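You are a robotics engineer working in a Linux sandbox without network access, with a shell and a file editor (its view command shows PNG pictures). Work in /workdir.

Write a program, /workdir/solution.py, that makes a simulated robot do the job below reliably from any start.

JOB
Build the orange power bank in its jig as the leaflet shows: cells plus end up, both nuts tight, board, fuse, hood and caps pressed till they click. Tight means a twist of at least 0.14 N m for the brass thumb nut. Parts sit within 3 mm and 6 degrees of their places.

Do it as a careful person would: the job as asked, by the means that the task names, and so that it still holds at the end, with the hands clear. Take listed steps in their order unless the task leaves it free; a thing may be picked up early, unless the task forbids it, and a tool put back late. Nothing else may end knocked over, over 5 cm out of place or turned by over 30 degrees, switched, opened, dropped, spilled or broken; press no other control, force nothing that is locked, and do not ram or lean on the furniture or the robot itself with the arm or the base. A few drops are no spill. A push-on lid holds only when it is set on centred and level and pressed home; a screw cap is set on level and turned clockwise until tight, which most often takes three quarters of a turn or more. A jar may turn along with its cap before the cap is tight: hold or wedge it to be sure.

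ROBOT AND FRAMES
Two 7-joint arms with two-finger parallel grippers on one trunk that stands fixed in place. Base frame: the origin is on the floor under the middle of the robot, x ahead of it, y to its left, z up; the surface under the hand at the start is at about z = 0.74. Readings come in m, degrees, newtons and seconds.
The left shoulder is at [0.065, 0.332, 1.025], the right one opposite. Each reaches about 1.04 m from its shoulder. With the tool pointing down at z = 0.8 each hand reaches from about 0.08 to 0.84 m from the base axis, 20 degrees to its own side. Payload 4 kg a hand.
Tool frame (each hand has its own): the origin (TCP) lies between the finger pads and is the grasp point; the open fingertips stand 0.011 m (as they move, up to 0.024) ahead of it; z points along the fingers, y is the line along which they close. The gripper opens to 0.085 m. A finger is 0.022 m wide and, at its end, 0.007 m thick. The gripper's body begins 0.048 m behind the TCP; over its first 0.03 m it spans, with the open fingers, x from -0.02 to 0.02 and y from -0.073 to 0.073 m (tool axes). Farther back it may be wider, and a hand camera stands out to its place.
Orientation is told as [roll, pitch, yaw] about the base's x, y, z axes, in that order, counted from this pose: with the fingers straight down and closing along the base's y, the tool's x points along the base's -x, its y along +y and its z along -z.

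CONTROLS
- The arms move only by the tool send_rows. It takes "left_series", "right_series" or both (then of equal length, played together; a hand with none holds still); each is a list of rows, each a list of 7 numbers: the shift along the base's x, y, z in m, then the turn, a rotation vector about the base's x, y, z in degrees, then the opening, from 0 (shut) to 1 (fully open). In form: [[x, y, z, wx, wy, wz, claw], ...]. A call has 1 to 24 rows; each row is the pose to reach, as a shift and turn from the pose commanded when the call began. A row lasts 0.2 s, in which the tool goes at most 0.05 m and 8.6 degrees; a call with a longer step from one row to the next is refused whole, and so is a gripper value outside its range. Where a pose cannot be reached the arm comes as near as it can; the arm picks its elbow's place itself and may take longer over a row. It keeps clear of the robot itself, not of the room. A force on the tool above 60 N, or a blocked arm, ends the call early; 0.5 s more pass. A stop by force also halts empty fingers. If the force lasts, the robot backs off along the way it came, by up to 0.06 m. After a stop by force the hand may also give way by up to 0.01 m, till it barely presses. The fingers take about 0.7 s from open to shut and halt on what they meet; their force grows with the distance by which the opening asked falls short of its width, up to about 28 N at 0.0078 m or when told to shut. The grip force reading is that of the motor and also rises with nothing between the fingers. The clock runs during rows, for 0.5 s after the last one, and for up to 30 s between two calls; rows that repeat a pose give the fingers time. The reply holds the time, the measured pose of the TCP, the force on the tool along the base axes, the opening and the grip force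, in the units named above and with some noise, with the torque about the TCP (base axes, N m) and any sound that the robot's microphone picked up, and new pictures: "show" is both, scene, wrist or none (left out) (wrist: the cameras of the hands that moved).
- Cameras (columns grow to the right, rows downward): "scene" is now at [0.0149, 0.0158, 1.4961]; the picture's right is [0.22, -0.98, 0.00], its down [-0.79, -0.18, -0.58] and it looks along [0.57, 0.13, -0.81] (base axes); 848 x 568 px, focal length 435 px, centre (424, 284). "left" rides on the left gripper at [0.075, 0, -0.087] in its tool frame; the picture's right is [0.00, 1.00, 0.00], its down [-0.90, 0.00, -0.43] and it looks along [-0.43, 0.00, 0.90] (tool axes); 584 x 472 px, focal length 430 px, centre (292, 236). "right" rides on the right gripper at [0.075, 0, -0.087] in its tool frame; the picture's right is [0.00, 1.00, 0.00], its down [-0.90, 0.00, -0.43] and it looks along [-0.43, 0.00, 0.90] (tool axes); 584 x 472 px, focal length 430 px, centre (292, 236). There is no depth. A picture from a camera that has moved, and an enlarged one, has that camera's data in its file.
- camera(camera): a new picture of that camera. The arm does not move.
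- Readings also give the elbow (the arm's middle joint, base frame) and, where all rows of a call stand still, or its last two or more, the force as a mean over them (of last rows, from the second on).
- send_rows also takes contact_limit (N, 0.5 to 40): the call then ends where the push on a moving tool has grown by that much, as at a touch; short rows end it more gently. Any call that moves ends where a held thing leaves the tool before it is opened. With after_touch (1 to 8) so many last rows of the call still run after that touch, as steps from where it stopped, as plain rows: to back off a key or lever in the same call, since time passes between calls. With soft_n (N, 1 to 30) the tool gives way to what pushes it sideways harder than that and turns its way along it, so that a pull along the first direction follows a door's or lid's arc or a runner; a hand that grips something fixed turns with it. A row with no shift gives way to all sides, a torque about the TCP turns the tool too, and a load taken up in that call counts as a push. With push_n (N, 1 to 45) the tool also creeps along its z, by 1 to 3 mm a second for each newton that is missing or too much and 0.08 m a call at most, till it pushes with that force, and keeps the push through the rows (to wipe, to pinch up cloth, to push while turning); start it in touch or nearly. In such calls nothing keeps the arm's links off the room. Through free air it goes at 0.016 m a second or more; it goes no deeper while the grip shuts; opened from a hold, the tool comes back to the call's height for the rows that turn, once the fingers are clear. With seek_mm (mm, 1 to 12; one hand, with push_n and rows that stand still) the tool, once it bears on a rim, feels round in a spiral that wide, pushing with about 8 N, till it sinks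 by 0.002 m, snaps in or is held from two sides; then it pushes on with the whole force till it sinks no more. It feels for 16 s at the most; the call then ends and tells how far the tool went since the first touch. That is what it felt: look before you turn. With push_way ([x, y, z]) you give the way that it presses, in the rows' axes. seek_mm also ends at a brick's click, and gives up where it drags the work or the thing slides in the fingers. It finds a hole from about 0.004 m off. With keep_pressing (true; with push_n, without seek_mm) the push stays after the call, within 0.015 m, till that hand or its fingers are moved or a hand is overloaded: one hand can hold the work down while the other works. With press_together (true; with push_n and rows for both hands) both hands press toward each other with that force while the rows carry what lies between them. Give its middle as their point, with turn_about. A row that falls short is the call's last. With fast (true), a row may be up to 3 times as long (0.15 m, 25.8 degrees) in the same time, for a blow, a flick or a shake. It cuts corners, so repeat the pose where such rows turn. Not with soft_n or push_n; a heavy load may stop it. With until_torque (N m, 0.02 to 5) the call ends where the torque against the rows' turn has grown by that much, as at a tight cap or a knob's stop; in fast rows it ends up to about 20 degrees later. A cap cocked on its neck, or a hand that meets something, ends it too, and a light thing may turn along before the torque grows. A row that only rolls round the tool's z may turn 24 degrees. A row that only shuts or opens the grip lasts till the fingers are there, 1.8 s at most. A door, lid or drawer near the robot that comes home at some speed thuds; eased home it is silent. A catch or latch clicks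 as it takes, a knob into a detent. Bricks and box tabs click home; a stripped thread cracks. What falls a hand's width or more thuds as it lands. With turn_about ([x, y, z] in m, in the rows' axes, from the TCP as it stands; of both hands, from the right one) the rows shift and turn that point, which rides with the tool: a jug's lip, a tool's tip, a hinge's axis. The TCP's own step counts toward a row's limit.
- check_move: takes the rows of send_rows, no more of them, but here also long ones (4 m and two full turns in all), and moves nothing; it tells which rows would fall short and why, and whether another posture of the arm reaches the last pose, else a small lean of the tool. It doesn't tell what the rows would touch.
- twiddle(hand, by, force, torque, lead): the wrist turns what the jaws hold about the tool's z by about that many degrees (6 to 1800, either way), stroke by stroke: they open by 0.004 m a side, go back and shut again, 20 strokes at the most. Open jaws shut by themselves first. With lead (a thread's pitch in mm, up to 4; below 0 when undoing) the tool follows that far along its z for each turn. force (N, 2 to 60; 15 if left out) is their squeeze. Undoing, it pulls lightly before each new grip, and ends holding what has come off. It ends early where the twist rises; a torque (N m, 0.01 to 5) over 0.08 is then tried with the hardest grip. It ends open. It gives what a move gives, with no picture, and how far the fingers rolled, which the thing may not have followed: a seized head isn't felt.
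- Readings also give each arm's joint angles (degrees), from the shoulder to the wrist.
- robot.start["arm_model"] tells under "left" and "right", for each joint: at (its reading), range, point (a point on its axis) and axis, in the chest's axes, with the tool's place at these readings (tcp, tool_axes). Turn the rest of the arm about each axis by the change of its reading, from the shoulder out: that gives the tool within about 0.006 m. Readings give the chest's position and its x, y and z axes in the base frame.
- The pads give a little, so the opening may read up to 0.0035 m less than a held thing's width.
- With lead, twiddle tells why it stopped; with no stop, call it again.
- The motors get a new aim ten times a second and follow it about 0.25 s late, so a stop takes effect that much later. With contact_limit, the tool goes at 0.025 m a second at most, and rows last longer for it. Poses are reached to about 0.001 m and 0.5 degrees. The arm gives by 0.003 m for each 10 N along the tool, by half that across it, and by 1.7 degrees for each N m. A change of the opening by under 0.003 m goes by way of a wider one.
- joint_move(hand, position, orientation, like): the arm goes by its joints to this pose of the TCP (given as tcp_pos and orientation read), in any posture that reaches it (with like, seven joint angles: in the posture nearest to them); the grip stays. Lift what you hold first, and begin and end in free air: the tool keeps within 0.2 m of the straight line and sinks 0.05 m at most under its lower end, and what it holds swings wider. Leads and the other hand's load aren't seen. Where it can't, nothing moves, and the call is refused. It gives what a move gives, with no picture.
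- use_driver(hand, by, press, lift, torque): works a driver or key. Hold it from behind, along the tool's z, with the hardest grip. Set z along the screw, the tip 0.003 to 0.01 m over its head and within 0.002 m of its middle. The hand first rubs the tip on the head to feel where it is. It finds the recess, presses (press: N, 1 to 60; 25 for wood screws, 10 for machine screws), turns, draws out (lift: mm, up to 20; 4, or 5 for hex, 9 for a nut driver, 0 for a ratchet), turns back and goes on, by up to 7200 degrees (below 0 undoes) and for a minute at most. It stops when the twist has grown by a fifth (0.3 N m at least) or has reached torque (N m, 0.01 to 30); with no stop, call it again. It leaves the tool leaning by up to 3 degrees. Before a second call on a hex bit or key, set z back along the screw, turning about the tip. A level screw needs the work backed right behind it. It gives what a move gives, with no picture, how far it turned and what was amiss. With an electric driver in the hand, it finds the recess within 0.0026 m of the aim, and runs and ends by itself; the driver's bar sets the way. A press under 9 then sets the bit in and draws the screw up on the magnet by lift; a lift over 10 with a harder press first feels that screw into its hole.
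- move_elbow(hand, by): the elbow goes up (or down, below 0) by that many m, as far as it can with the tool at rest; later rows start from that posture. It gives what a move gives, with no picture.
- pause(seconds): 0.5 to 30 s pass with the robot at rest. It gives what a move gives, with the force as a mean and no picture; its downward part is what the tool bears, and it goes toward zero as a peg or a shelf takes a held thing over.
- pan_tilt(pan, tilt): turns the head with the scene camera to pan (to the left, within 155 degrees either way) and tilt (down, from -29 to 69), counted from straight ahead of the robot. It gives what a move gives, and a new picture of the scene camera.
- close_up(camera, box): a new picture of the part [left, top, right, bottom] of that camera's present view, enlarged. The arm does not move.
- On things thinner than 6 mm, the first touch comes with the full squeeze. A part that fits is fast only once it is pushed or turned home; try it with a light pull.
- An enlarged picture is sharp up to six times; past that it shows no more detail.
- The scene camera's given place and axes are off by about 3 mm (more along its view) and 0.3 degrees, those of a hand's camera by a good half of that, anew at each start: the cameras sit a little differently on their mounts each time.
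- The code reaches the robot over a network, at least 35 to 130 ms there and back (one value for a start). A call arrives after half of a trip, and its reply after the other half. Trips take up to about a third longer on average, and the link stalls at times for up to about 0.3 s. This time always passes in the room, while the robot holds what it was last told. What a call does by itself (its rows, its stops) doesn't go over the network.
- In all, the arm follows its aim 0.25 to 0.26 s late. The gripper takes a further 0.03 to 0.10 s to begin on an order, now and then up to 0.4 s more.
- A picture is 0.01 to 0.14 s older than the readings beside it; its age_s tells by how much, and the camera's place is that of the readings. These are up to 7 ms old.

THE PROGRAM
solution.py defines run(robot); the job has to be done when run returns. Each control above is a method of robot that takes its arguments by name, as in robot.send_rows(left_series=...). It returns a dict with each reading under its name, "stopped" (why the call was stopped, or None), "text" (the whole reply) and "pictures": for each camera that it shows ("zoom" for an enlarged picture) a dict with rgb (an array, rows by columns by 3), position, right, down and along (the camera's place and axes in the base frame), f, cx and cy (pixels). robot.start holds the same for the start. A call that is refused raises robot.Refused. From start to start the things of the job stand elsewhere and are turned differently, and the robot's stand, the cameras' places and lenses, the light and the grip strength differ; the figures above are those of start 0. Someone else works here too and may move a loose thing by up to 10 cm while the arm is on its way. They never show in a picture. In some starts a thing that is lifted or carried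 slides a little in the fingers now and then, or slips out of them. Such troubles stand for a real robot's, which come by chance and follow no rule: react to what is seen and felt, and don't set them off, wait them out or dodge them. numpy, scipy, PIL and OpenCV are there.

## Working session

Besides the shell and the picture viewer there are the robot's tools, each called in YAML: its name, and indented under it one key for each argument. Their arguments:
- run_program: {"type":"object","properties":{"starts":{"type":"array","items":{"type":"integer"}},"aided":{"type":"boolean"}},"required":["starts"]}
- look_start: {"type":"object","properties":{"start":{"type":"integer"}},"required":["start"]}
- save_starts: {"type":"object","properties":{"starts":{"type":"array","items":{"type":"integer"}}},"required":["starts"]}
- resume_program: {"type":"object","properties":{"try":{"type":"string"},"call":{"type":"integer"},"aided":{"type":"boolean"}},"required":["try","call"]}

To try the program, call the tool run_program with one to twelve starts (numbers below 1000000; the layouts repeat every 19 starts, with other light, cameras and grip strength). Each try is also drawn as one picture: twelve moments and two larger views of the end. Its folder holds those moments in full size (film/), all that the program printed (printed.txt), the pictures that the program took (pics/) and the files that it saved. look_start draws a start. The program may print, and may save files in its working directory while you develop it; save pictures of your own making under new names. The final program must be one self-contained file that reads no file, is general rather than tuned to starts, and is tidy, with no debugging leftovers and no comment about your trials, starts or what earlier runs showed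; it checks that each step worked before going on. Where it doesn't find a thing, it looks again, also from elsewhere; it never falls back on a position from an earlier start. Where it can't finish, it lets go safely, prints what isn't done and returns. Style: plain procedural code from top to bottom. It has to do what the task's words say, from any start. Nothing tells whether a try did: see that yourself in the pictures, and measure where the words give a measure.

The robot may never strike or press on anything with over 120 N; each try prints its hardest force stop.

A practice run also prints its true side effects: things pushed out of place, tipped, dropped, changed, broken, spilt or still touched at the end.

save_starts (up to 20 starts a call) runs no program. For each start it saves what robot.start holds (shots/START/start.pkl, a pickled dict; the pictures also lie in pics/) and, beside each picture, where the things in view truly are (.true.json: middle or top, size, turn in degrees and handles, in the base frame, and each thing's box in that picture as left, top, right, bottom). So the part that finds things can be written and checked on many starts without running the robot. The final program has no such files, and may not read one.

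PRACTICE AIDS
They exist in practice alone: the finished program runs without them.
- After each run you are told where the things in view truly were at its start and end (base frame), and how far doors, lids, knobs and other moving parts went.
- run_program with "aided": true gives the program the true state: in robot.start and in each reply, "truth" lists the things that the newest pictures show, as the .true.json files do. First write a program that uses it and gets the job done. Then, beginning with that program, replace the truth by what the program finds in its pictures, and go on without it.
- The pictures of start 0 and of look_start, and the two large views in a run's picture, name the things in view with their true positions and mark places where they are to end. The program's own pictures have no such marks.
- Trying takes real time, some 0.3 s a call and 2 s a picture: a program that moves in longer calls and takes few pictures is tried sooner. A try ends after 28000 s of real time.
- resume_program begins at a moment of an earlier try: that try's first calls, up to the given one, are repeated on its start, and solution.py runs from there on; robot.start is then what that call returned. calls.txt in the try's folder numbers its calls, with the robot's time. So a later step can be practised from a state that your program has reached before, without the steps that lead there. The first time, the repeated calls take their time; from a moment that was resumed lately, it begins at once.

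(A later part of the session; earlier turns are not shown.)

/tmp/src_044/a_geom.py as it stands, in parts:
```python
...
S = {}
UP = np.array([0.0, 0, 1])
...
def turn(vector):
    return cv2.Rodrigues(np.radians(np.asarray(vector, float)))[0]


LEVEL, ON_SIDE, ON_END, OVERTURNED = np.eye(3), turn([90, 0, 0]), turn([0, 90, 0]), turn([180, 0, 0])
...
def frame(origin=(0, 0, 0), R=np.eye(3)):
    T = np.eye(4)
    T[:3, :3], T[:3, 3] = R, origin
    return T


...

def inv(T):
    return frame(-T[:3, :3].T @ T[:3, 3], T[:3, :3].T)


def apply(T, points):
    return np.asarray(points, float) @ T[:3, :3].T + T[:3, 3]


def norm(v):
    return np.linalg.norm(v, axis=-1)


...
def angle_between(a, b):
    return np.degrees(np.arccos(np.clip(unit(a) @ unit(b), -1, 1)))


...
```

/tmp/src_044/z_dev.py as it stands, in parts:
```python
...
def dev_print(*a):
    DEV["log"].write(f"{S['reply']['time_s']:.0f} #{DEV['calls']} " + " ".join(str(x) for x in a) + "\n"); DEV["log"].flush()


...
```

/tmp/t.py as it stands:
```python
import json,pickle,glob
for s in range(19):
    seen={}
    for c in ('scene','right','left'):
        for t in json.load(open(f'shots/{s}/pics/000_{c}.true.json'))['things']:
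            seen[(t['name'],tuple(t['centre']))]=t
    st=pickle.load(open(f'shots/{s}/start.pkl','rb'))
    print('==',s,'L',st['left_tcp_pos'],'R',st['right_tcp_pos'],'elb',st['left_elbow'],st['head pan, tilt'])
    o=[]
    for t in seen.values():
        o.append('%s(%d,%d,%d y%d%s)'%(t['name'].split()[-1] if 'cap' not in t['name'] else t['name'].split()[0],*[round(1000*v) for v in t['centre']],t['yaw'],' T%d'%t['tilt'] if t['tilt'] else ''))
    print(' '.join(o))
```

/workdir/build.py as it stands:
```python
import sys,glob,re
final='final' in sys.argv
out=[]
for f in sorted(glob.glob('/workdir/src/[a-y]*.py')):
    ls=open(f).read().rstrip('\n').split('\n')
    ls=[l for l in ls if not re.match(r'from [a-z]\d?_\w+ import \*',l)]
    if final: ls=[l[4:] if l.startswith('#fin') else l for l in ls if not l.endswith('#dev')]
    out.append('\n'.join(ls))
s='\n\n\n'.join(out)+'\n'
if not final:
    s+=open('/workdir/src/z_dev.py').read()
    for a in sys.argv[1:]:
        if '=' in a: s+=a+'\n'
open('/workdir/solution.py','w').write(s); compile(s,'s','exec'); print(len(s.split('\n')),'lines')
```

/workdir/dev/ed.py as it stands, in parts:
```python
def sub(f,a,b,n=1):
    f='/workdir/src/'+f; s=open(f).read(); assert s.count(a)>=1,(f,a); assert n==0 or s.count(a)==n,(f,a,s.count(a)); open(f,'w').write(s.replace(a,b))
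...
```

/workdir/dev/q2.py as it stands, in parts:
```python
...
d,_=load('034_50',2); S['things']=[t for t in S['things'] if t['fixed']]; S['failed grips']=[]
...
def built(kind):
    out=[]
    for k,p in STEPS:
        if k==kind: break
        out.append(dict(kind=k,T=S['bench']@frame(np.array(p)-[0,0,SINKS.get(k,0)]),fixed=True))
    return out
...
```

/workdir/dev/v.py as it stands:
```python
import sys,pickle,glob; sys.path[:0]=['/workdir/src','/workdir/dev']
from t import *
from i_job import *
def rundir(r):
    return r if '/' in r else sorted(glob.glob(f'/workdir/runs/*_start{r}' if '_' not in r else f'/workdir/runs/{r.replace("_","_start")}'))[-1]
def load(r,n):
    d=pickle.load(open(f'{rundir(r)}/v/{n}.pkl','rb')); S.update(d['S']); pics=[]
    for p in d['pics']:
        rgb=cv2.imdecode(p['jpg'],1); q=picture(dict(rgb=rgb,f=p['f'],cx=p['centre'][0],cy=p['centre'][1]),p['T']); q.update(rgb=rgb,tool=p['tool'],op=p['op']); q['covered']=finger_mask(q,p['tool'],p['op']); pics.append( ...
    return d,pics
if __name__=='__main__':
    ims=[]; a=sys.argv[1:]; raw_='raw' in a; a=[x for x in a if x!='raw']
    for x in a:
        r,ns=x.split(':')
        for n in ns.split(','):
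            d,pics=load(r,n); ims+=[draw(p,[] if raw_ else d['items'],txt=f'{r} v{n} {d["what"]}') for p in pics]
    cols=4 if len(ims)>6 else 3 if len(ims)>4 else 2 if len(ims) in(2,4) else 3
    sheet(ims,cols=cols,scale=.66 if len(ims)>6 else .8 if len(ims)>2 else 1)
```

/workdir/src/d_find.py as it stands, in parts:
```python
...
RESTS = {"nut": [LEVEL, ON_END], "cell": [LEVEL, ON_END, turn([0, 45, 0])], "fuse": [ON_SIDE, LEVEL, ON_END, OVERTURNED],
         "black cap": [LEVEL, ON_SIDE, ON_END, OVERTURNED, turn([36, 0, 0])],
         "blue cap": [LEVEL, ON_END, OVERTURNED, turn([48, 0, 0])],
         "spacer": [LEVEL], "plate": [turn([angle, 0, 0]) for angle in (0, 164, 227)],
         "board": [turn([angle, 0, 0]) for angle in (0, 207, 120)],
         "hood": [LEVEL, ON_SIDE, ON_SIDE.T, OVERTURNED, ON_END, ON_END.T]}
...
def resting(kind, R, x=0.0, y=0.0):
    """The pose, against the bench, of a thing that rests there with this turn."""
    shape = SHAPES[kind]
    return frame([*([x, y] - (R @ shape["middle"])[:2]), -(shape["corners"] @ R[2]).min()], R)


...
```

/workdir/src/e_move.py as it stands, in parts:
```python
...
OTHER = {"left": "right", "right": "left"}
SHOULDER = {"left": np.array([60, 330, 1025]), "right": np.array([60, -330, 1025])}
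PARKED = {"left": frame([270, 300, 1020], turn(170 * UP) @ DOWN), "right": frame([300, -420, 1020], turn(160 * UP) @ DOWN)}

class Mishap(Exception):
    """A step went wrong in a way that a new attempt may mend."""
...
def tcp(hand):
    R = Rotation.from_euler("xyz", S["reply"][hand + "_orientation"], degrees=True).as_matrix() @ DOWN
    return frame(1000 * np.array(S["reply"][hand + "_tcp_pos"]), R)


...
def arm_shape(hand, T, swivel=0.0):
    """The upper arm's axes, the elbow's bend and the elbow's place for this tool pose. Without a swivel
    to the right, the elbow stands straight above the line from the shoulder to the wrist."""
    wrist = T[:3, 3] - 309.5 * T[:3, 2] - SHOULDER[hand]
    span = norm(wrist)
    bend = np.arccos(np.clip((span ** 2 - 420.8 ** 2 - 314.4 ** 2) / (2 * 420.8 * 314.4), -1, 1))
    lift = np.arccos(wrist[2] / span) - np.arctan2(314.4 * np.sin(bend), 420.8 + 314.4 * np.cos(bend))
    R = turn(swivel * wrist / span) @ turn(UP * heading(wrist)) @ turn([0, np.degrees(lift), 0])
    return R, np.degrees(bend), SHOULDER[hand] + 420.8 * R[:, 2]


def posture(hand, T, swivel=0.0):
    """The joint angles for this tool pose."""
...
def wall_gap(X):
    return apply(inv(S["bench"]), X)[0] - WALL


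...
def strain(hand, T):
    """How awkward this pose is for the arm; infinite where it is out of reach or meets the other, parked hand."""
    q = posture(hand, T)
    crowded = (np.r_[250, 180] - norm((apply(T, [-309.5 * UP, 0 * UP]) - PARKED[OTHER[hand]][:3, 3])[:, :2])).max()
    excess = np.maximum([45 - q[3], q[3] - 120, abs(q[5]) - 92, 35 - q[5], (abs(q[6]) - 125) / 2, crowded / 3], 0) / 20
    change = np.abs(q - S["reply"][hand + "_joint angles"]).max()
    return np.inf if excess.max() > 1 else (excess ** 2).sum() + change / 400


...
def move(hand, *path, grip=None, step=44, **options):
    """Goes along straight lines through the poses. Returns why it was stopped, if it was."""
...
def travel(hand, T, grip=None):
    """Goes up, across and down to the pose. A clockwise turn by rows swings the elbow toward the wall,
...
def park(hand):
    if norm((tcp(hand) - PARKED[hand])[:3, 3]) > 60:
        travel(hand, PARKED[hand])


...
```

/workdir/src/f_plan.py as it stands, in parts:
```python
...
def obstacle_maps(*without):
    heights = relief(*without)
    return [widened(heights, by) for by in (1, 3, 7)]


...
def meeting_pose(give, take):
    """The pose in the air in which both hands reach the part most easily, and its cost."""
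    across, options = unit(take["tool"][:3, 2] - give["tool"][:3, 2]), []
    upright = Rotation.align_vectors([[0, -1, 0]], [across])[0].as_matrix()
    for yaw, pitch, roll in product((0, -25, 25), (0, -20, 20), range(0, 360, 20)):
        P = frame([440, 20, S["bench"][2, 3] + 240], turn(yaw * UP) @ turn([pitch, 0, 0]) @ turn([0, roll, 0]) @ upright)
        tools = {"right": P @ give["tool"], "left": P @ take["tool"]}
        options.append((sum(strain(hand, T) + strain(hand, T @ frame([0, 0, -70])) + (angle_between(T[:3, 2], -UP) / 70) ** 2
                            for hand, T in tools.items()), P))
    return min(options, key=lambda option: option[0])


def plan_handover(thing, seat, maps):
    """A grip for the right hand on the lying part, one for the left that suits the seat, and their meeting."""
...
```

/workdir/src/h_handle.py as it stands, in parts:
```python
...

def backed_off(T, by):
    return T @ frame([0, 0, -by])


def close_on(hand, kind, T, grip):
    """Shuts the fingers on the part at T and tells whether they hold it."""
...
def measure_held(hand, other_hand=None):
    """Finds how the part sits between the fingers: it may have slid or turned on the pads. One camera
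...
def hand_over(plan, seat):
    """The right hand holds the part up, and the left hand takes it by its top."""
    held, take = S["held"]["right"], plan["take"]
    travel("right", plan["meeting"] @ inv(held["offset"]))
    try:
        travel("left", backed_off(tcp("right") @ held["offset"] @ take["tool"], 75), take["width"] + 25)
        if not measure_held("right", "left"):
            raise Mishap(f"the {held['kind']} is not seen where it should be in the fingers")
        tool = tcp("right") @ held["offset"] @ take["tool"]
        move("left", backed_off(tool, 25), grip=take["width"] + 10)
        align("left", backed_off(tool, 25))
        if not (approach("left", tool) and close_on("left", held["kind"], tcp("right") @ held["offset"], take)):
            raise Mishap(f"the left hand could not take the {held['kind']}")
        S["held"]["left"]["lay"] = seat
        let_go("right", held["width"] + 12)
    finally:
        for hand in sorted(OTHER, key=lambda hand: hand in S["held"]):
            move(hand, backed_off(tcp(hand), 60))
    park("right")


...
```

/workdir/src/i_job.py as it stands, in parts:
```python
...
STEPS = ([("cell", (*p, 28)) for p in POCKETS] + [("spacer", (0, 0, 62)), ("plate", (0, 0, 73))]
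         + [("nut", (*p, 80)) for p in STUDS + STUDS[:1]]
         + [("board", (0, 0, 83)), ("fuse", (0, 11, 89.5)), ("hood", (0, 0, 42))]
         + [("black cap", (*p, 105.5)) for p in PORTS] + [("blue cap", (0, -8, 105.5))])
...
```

View /workdir/runs/046_start90/film.png

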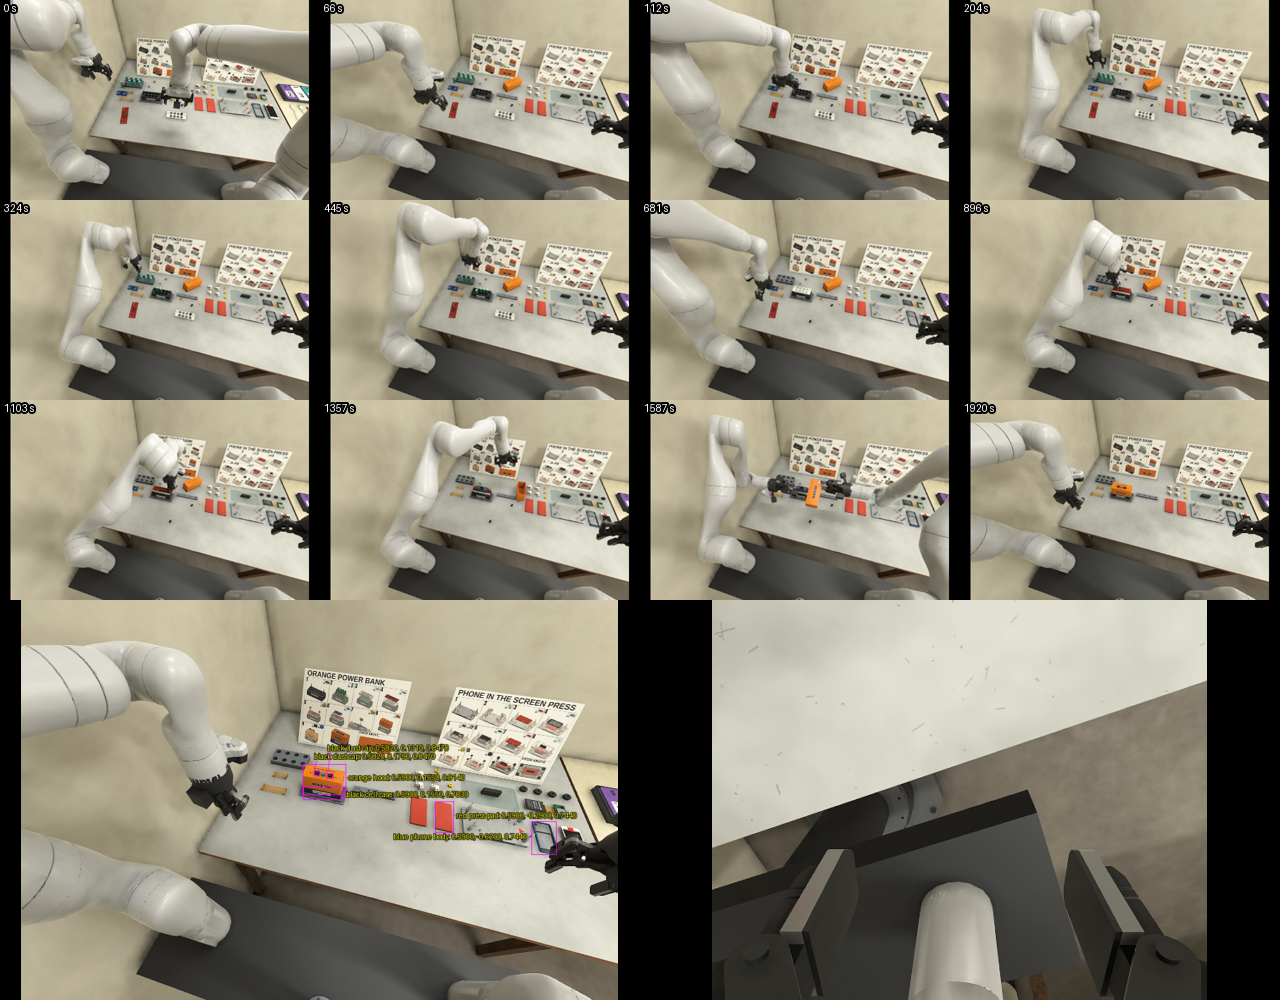

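View /workdir/runs/046_start90/film/10_1587s.png

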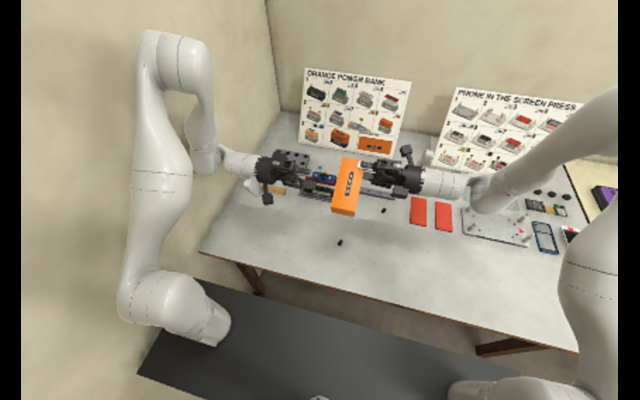

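```bash
cd /workdir; sed -n 75,169p src/z_dev.py; ls dev; grep -a -h "elbow room\|blocked" runs/04[04]_*/log.txt | sort -k5 -n | head -20
```

```text
def dev_stock(pics):
    DEV["n"] += 1
    dev_print(f"stock v{DEV['n']}", "; ".join(f"{t['kind']} {apply(inv(S['bench']), middle_of(t)).round().astype(int)} {t['score']:.2f}" for t in loose() if t["kind"] != "cell"), "missing", {k: missing(k) for k in SHAPES if missing(k)})
    pickle.dump(dict(what="stock", items=[(t["kind"], t["T"]) for t in S["things"]], pics=dev_pack(pics), S=dev_state()), open(f"v/{DEV['n']}.pkl", "wb"))
    S["dbg"] = []


def dev_checkpoint(steps):
    dev_print("==== step", len(STEPS) - len(steps), steps[0][0], f"cpu {time.process_time():.0f}")
    pickle.dump((dev_state(), len(steps) - len(STEPS)), open(f"v/cp{DEV['calls']}.pkl", "wb"))
    if STOP_AFTER is not None and len(STEPS) - len(steps) > STOP_AFTER:
        raise Enough


def dev_resume(steps):
    if RESUME:
        st, n = pickle.load(open(RESUME, "rb")); st.pop("reply"); S.update(st); del steps[:-n if n <= 0 else 18 - n]
        S["robot"].start["pictures"] = {h: S["robot"].camera(camera=h)["pictures"][h] for h in OTHER}
        DEV["calls"] = int(RESUME.split("cp")[-1][:-4]) + 2
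    return bool(RESUME)


def dev_end():
    dev_print(f"end real {time.time() - DEV['t0']:.0f} cpu {time.process_time():.0f}")


real_run = run


def run(robot):
    if DRILL:
        STEPS[:] = [(k, dict(STEPS)[k]) for k in DRILL]; globals()["fit_part"] = drill_part
    try:
        real_run(robot)
    except Enough:
        print("Cut short."); dev_end()


DROPS = None


def dev_drop(kind, seat):
    """Scripted drop while carrying, to practise the recovery."""
    rng = DEV.setdefault("rng", np.random.default_rng(int(abs(S["bench"][0, 3]) * 1000)))
    key = (kind, tuple(seat[:3, 3].round()))
    if not DROPS or key in DEV.setdefault("dropped", set()): return
    DEV["dropped"].add(key)
    if rng.random() > DROPS.get(kind, 0): return
    A = aloft("left", tcp("left"), rng.uniform(20, 70))
    way = (seat - A)[:3, 3] * (1, 1, 0)
    B = shifted(A, way * rng.uniform(0, 0.8))
    if DRILL:
        B = aloft("left", frame(B[:3, 3], turn(rng.uniform(-35, 35, 3) * (1, 1, 0)) @ B[:3, :3]), 15)
        if strain("left", B) == np.inf: B = frame(B[:3, 3], A[:3, :3])
    travel("left", B) if DRILL else move("left", A, B)
    held = S["held"].pop("left")
    move("left", shifted(B, 25 * unit(way)), grip=held["width"] + 8, step=9)
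    S["places to check"].append(tcp("left")[:3, 3])
    DEV["troubles"] = DEV.get("troubles", 0) - 1
    raise Mishap(f"SCRIPTED drop of the {kind}")


DRILL = None
DRAG = False
TAKE = False
real_close_on = close_on


def close_on(hand, kind, T, grip):
    if not (TAKE and hand == "left" and "right" in S["held"]):
        return real_close_on(hand, kind, T, grip)
    def report(what):
        dev_print("  take", what, (inv(T) @ tcp(hand) - grip["tool"])[:3, 3], f"open {opening('left'):.1f} {opening('right'):.1f}", S["reply"]["left_grasp_force"], np.array(S["reply"]["left_force"]) @ T[:3, :3], np.array(S["reply"]["right_force"]) @ T[:3, :3])
    report("there"); move(hand, grip=0); report("shut"); note(S["robot"].pause(seconds=0.5)); report("later")
    X = apply(T, [0, 0, 3]); dev_show("take", kind, tcp("right") @ S["held"]["right"]["offset"], [look(h, X, 50) for h in OTHER], "")
    move(hand, grip=grip["opening"])
    return False


def drill_part(kind, place):
    seat = S["bench"] @ frame(place)
    if TAKE:
        for t in loose(kind):
            if inspect(t) and tilt(t["T"]) < 45: t["fixed"] = True
    if DRAG:
        if kind == "cell" and not DEV.get("laid"):
            DEV["laid"] = 1; fetch(kind, seat); dev_drop(kind, seat)
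        t = locate(kind); X = middle_of(t); drag_clear(t); t = locate(kind)
        dev_print("!! moved", kind, (middle_of(t) - X) @ S["bench"][:3, :3]); return
    fetch(kind, seat)
    dev_drop(kind, seat)
    show_to_right_hand()
    put_down("left")
    S["things"][-1]["fixed"] = True
    dev_print("!! recovered", kind)
__pycache__
b2.py
base.py
cal0.npy
data
ed.py
g.py
k1.py
kin.py
l1.py
lg.sh
m1.py
m2.py
m3.py
m4.py
m5.py
m6.py
m7.py
meas.py
mot.py
p1.py
p2.py
p3.py
p4.py
p5.py
p6.py
par.sh
q1.py
q2.py
q3.py
q4.py
q5.py
q6.py
q7.py
sheet.py
survey.py
sv
sv.py
t.py
t1.py
t10.py
t2.py
t3.py
t4.py
t5.py
t6.py
t7.py
t8.py
t9.py
tri.py
v.py
vis.py
x1.py
525 #316   > the left forearm leant on something, up to 41 N | stopped in row 1 (left hand): the arm was blocked; the commanded pose is now the measured one
525 #316 !! Trouble: the left arm was stopped: stopped in row 1 (left hand): the arm was blocked; the commanded pose is now the measured one.
526 #317   > the left forearm leant on something, up to 21 N | stopped in row 2 (left hand): the arm was blocked; the commanded pose is now the measured one
526 #317 !! Trouble: the left arm was stopped: stopped in row 2 (left hand): the arm was blocked; the commanded pose is now the measured one.
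606 #354   elbow room 99 [-10.0, 49.9, -9.6, 81.9, 9.4, 49.1, 87.7]
1161 #751   elbow room 100 [-33.4, 41.5, -9.9, 112.6, -38.5, 16.6, -28.9]
542 #349   elbow room 105 [-15.2, 59.1, -5.5, 53.8, -3.8, 61.0, -126.7]
1273 #817   elbow room 107 [-13.7, 27.7, -9.7, 93.6, -2.3, 59.7, -83.6]
340 #200   elbow room 108 [-8.5, 48.5, -5.0, 71.2, 4.4, 60.6, -125.4]
524 #315   elbow room 108 [-8.6, 49.0, 8.0, 87.4, -36.0, 49.4, 115.4]
1160 #750   elbow room 109 [-32.0, 40.9, -8.0, 111.9, -37.7, 18.2, -30.2]
399 #241   elbow room 111 [-8.2, 45.0, -4.6, 68.3, 3.6, 66.6, -126.5]
535 #342   elbow room 112 [-15.4, 54.4, -4.9, 49.5, -4.0, 70.1, -125.8]
511 #329   elbow room 113 [-7.9, 51.2, -5.2, 55.3, 4.1, 73.4, -123.5]
337 #197   elbow room 114 [-7.9, 45.3, -3.9, 67.7, 3.1, 67.2, -124.5]
602 #391   elbow room 116 [-9.1, 33.0, -7.5, 131.4, 13.9, 15.7, 138.0]
431 #258   elbow room 117 [-6.8, 48.6, -9.2, 71.9, 7.8, 60.1, -97.6]
1157 #748   elbow room 118 [-32.3, 37.7, -7.8, 113.1, -37.5, 20.1, -30.7]
1222 #793   elbow room 118 [-7.9, 38.1, 7.6, 119.5, -73.7, 19.1, -5.0]
1187 #740   elbow room 119 [23.8, -12.5, 13.0, 122.1, 2.8, 69.8, -2.1]
```

```bash
cd /workdir; cat > solution.py <<'EOF'
import numpy as np
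from scipy.spatial.transform import Rotation
def show(r):
    R = Rotation.from_euler("xyz", r["left_orientation"], degrees=True).as_matrix() @ np.diag([-1., 1, -1])
    p = 1000 * np.array(r["left_tcp_pos"])
    print("tcp", p, "wrist", (p - 309.5 * R[:, 2]).round(), "elbow", r["left_elbow"], r["left_joint angles"], r["right_tcp_pos"], r["stopped"])
    print([l for l in r["text"].split("\n") if "lean" in l or "press" in l])
def run(robot):
    show(robot.start)
    for i in range(14):
        r = robot.send_rows(left_series=[[0, 0.003, 0, 0, 0, 0, 1]])
        show(r)
        if r["stopped"] or "leant" in r["text"]: break
EOF
cat dev/par.sh dev/t6.py dev/base.py | head -90
```

```text
export OMP_NUM_THREADS=1 OPENBLAS_NUM_THREADS=1; (python $1 19 21 23 25 27 29 31 33 35 37 > /tmp/o1 2>&1 & python $1 20 22 24 26 28 30 32 34 36 >/tmp/o2 2>&1; wait); sort -s -n -k1,1 /tmp/o1 /tmp/o2 | tr -d "'"
from t import *
from f_plan import *
def flat(kind,T):
    shape=SHAPES[kind]; axis, middle = np.abs(T[2, :3]).argmax(), apply(T, shape["middle"]); lean = np.degrees(np.cross(T[:3, axis] * np.sign(T[2, axis]), UP))
    if norm(lean)>7: return lifted(kind,T)
    F=frame(middle, turn(lean)) @ shifted(T, -middle); h=rise(kind,F); return shifted(F,-h*UP) if h<2.5 else F
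SEAT={'cell':(-36,12,28),'spacer':(0,0,62),'plate':(0,0,73),'nut':(57,9,80),'board':(0,0,83),'fuse':(0,11,89.5),'hood':(0,0,42),'black cap':(24,-8,105.5),'blue cap':(0,-8,105.5)}
for s in map(int,sys.argv[1:]):
    O=raw(s); S['bench']=J=O['jig']; S['things']=pickle.load(open(f'sv/known{s}.pkl','rb')); S['failed grips']=[]; S['held']={}
    S['reply']={'left_joint angles':[8,-10,0,120,0,70,0],'right_joint angles':[-20,0,0,115,0,65,0]}; out=[]; T0=time.time()
    for kind in SEAT:
        th=loose(kind)
        if kind=='cell': th=sorted(th,key=lambda t:middle_of(t)[1])[-1:]
        for n,t in enumerate(th):
            c=[np.array(x['centre'])*1000 for x in O['things'] if NAME[x['name']]==kind]; c=min(c,key=lambda c:norm(c-middle_of(t))) if c else None
            if kind in ('nut','fuse','blue cap') and c is not None and norm(c-middle_of(t))<12: t['T']=shifted(t['T'],c-middle_of(t))
            t['T']=flat(kind,t['T'])
            if kind=='nut': t['T']=frame([*t['T'][:2,3],740])
            t0=time.time(); maps=obstacle_maps(t); seat=J@frame(np.multiply(SEAT[kind],(1-2*n,1,1))); g=grips('left',kind,PINCHES[kind],[t['T'],shifted(seat,-.5*UP)],maps)
            if g and g[0]['cost']<6:
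                g=g[0]; T=t['T']@g['tool']
                if g['cost']>1.6: out.append(f"{kind[:5]} {g['cost']:.1f} l{angle_between(T[:3,2],-UP):.0f}")
            else:
                p=plan_handover(t,seat,maps)
                out.append(f"{kind[:5]} "+(f"(A{g[0]['cost']:.0f})" if g else '')+(f"B{p['cost']:.1f}" if p else 'C'+str([round(x['cost'],1) for h in('left','right') for x in grips(h,kind,PINCHES[kind],[t['T']],maps)])))
            if time.time()-t0>4: out.append(f'[{kind} {time.time()-t0:.0f}s]')
            t['T']=seat if kind!='cell' else shifted(seat,-20*UP); t['fixed']=True
    print(s,'; '.join(out).replace('np.float64',''),f'{time.time()-T0:.0f}s',flush=True)
import sys; sys.path.insert(0,'/workdir/dev')
from kin import *
from g import proj, back, ray
S={}
def note(r):
    if 'left_tcp_pos' in r: S['r']=r
    extra=[l for l in r['text'].split('\n') if not l.startswith(('time_s','left_','right_','chest','head pan')) and 'joints allow' not in l]
    if extra: print('  >',' | '.join(extra))
    return r
def init(robot): S['robot']=robot; S['r']=robot.start; S['grip']={'left':1.,'right':1.}
def pose(h): return np.array(S['r'][h+'_tcp_pos']), ori(S['r'][h+'_orientation'])
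def move(h,p=None,R=None,grip=None,step=0.04,turn=8.,hold=0,**kw):
    p0,Ra=pose(h); d=np.zeros(3) if p is None else np.array(p)-p0
    w=np.zeros(3) if R is None else np.degrees(Ro.from_matrix(R@Ra.T).as_rotvec())
    if grip is not None: S['grip'][h]=grip
    n=int(max(1,np.ceil(np.linalg.norm(d)/step),np.ceil(np.linalg.norm(w)/turn)))
    k=int(np.ceil(n/22)); n=int(np.ceil(n/k))
    for j in range(k):
        rows=[[*(d*i/n/k),*(w*i/n/k),S['grip'][h]] for i in range(1,n+1)]
        rows+=[rows[-1]]*hold
        r=note(S['robot'].send_rows(**{h+'_series':[[float(v) for v in x] for x in rows]},**kw))
        if r['stopped']: break
    return r
def jmove(h,p,R,q3=0):
    q,e=ik(S['robot'].start['arm_model'][h],np.array(p),R,[0,30,0,90,0,60,0],q3)
    return note(S['robot'].joint_move(hand=h,position=[float(v) for v in p],orientation=[float(v) for v in rpy(R)],like=[float(v) for v in q]))
def zoom(cam,pic,X,half):
    u,v=proj(pic,X); h,w=pic['rgb'].shape[:2]; a=half; b=half*h/w
    u=np.clip(u,a,w-a); v=np.clip(v,b,h-b)
    return S['robot'].close_up(camera=cam,box=[float(u-a),float(v-b),float(u+a),float(v+b)])['pictures']['zoom']
def st(h):
    r=S['r']; return f"{h} t={r['time_s']} p={r[h+'_tcp_pos']} o={r[h+'_orientation']} F={r[h+'_force']} T={r[h+'_ft_torque']} op={r[h+'_opening']} gf={r[h+'_grasp_force']} q={r[h+'_joint angles']} el={r[h+'_elbow']}"
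def park():
    jmove('right',[0.27,-0.3,1.05],ori([0,0,90]))
    p,R=pose('left')
    if p[1]>0.3: move('left',[p[0],0.29,p[2]])
    jmove('left',[0.24,0.3,1.05],ori([0,0,-90]))
CAM=np.array([0.075,0,-0.087]); ALONG=np.array([-0.431,0,0.902])
def view_pose(X,yaw,tilt,dist):
    """tilt>0: more oblique"""
    R=rot([0,0,yaw])@R0@rot([0,-tilt,0])
    return np.array(X)-R@(CAM+dist*ALONG),R
def look(h,X,yaw,tilt,dist,size,joint=False,name=None):
    p,R=view_pose(X,yaw,tilt,dist)
    if joint: jmove(h,p,R)
    else: move(h,p,R)
    move(h,p,R,hold=1)
    return snap(h,X,size,name)
def snap(h,X,size,name=None,hand=None):
    p,R=pose(h); A=R@np.array([[0,1,0],[-0.902,0,-0.431],ALONG]).T
    pic=dict(position=p+R@CAM,right=A[:,0],down=A[:,1],along=A[:,2],f=430.,cx=292.,cy=236.,rgb=np.zeros((472,584,3)))
    z=zoom(h,pic,X,min(292,max(48,430*size/2/np.linalg.norm(X-pic['position']))))
    if name:
        import pickle; z=dict(z); z['tcp']=pose(h); pickle.dump(z,open(f'/workdir/dev/data/{name}.pkl','wb'))
    return z
```

resume_program:
  try: "046_start90"
  call: 940

```text
start 90: the program ran to its end; ended at 1458 s after 1 calls; force stops 0; side effects: none; picture: runs/047_start90/film.png
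truly, at the start (base frame, m): teal cell middle [0.736, 0.39, 0.775], turned -130.0 degrees; teal cell middle [0.736, 0.35, 0.775], turned -93.0 degrees; teal cell middle [0.736, 0.31, 0.775], turned -56.0 degrees; teal cell middle [0.736, 0.27, 0.775], turned -19.0 degrees; teal cell middle [0.671, 0.412, 0.772], turned -46.0 degrees; teal cell middle [0.694, 0.35, 0.775], turned 55.0 degrees; teal cell middle [0.694, 0.31, 0.775], turned 92.0 degrees; teal cell middle [0.694, 0.27, 0.775], turned 129.0 degrees; white cell spacer middle [0.463, -0.041, 0.746], turned -90.0 degrees; red contact plate middle [0.416, 0.316, 0.748], turned 11.0 degrees; brass thumb nut middle [0.769, 0.163, 0.745], turned 37.0 degrees; brass thumb nut middle [0.595, 0.006, 0.745], turned 168.0 degrees; blue control board middle [0.6, 0.397, 0.754], turned -90.0 degrees; yellow fuse middle [0.589, -0.139, 0.743], turned 117.0 degrees; orange hood middle [0.743, -0.057, 0.771], turned 133.0 degrees; black dust cap middle [0.474, -0.079, 0.753], turned 164.0 degrees
truly, at the end (base frame, m): teal cell middle [0.602, 0.143, 0.78], turned -170.0 degrees; teal cell middle [0.601, 0.167, 0.78], turned -126.0 degrees; teal cell middle [0.602, 0.119, 0.78], turned -10.0 degrees; teal cell middle [0.577, 0.191, 0.78], turned -3.0 degrees; teal cell middle [0.601, 0.191, 0.78], turned -98.0 degrees; teal cell middle [0.577, 0.143, 0.78], turned 59.0 degrees; teal cell middle [0.578, 0.167, 0.78], turned 54.0 degrees; teal cell middle [0.578, 0.119, 0.78], turned 112.0 degrees; white cell spacer middle [0.59, 0.155, 0.807], turned -90.0 degrees; red contact plate middle [0.42, 0.315, 0.748], turned 8.0 degrees; brass thumb nut middle [0.599, 0.098, 0.819], turned 177.0 degrees; brass thumb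 nut middle [0.599, 0.212, 0.819], turned 149.0 degrees; blue control board middle [0.59, 0.154, 0.821], turned -89.0 degrees; yellow fuse middle [0.601, 0.154, 0.823], turned 91.0 degrees; orange hood middle [0.736, -0.096, 0.771], turned 127.0 degrees; black dust cap middle [0.39, 0.046, 0.746], turned 164.0 degrees
tcp [ 441.7  157.1 1003.2] wrist [ 446.  465. 1029.] elbow [0.3712, 0.347, 1.31] [-1.8, 47.0, 25.6, 115.0, -74.6, 109.0, -19.3] [0.4455, 0.0202, 1.0405] None
[]
tcp [ 439.8  156.8 1004.4] wrist [ 445.  465. 1030.] elbow [0.365, 0.3513, 1.3132] [-3.1, 46.6, 23.8, 115.0, -74.0, 108.0, -19.4] [0.4452, 0.0199, 1.0406] None
['the left forearm leant on something, up to 16 N']
```

```bash
cd /workdir; cp /tmp/final_1.py solution.py
```

```text
(no output)
```

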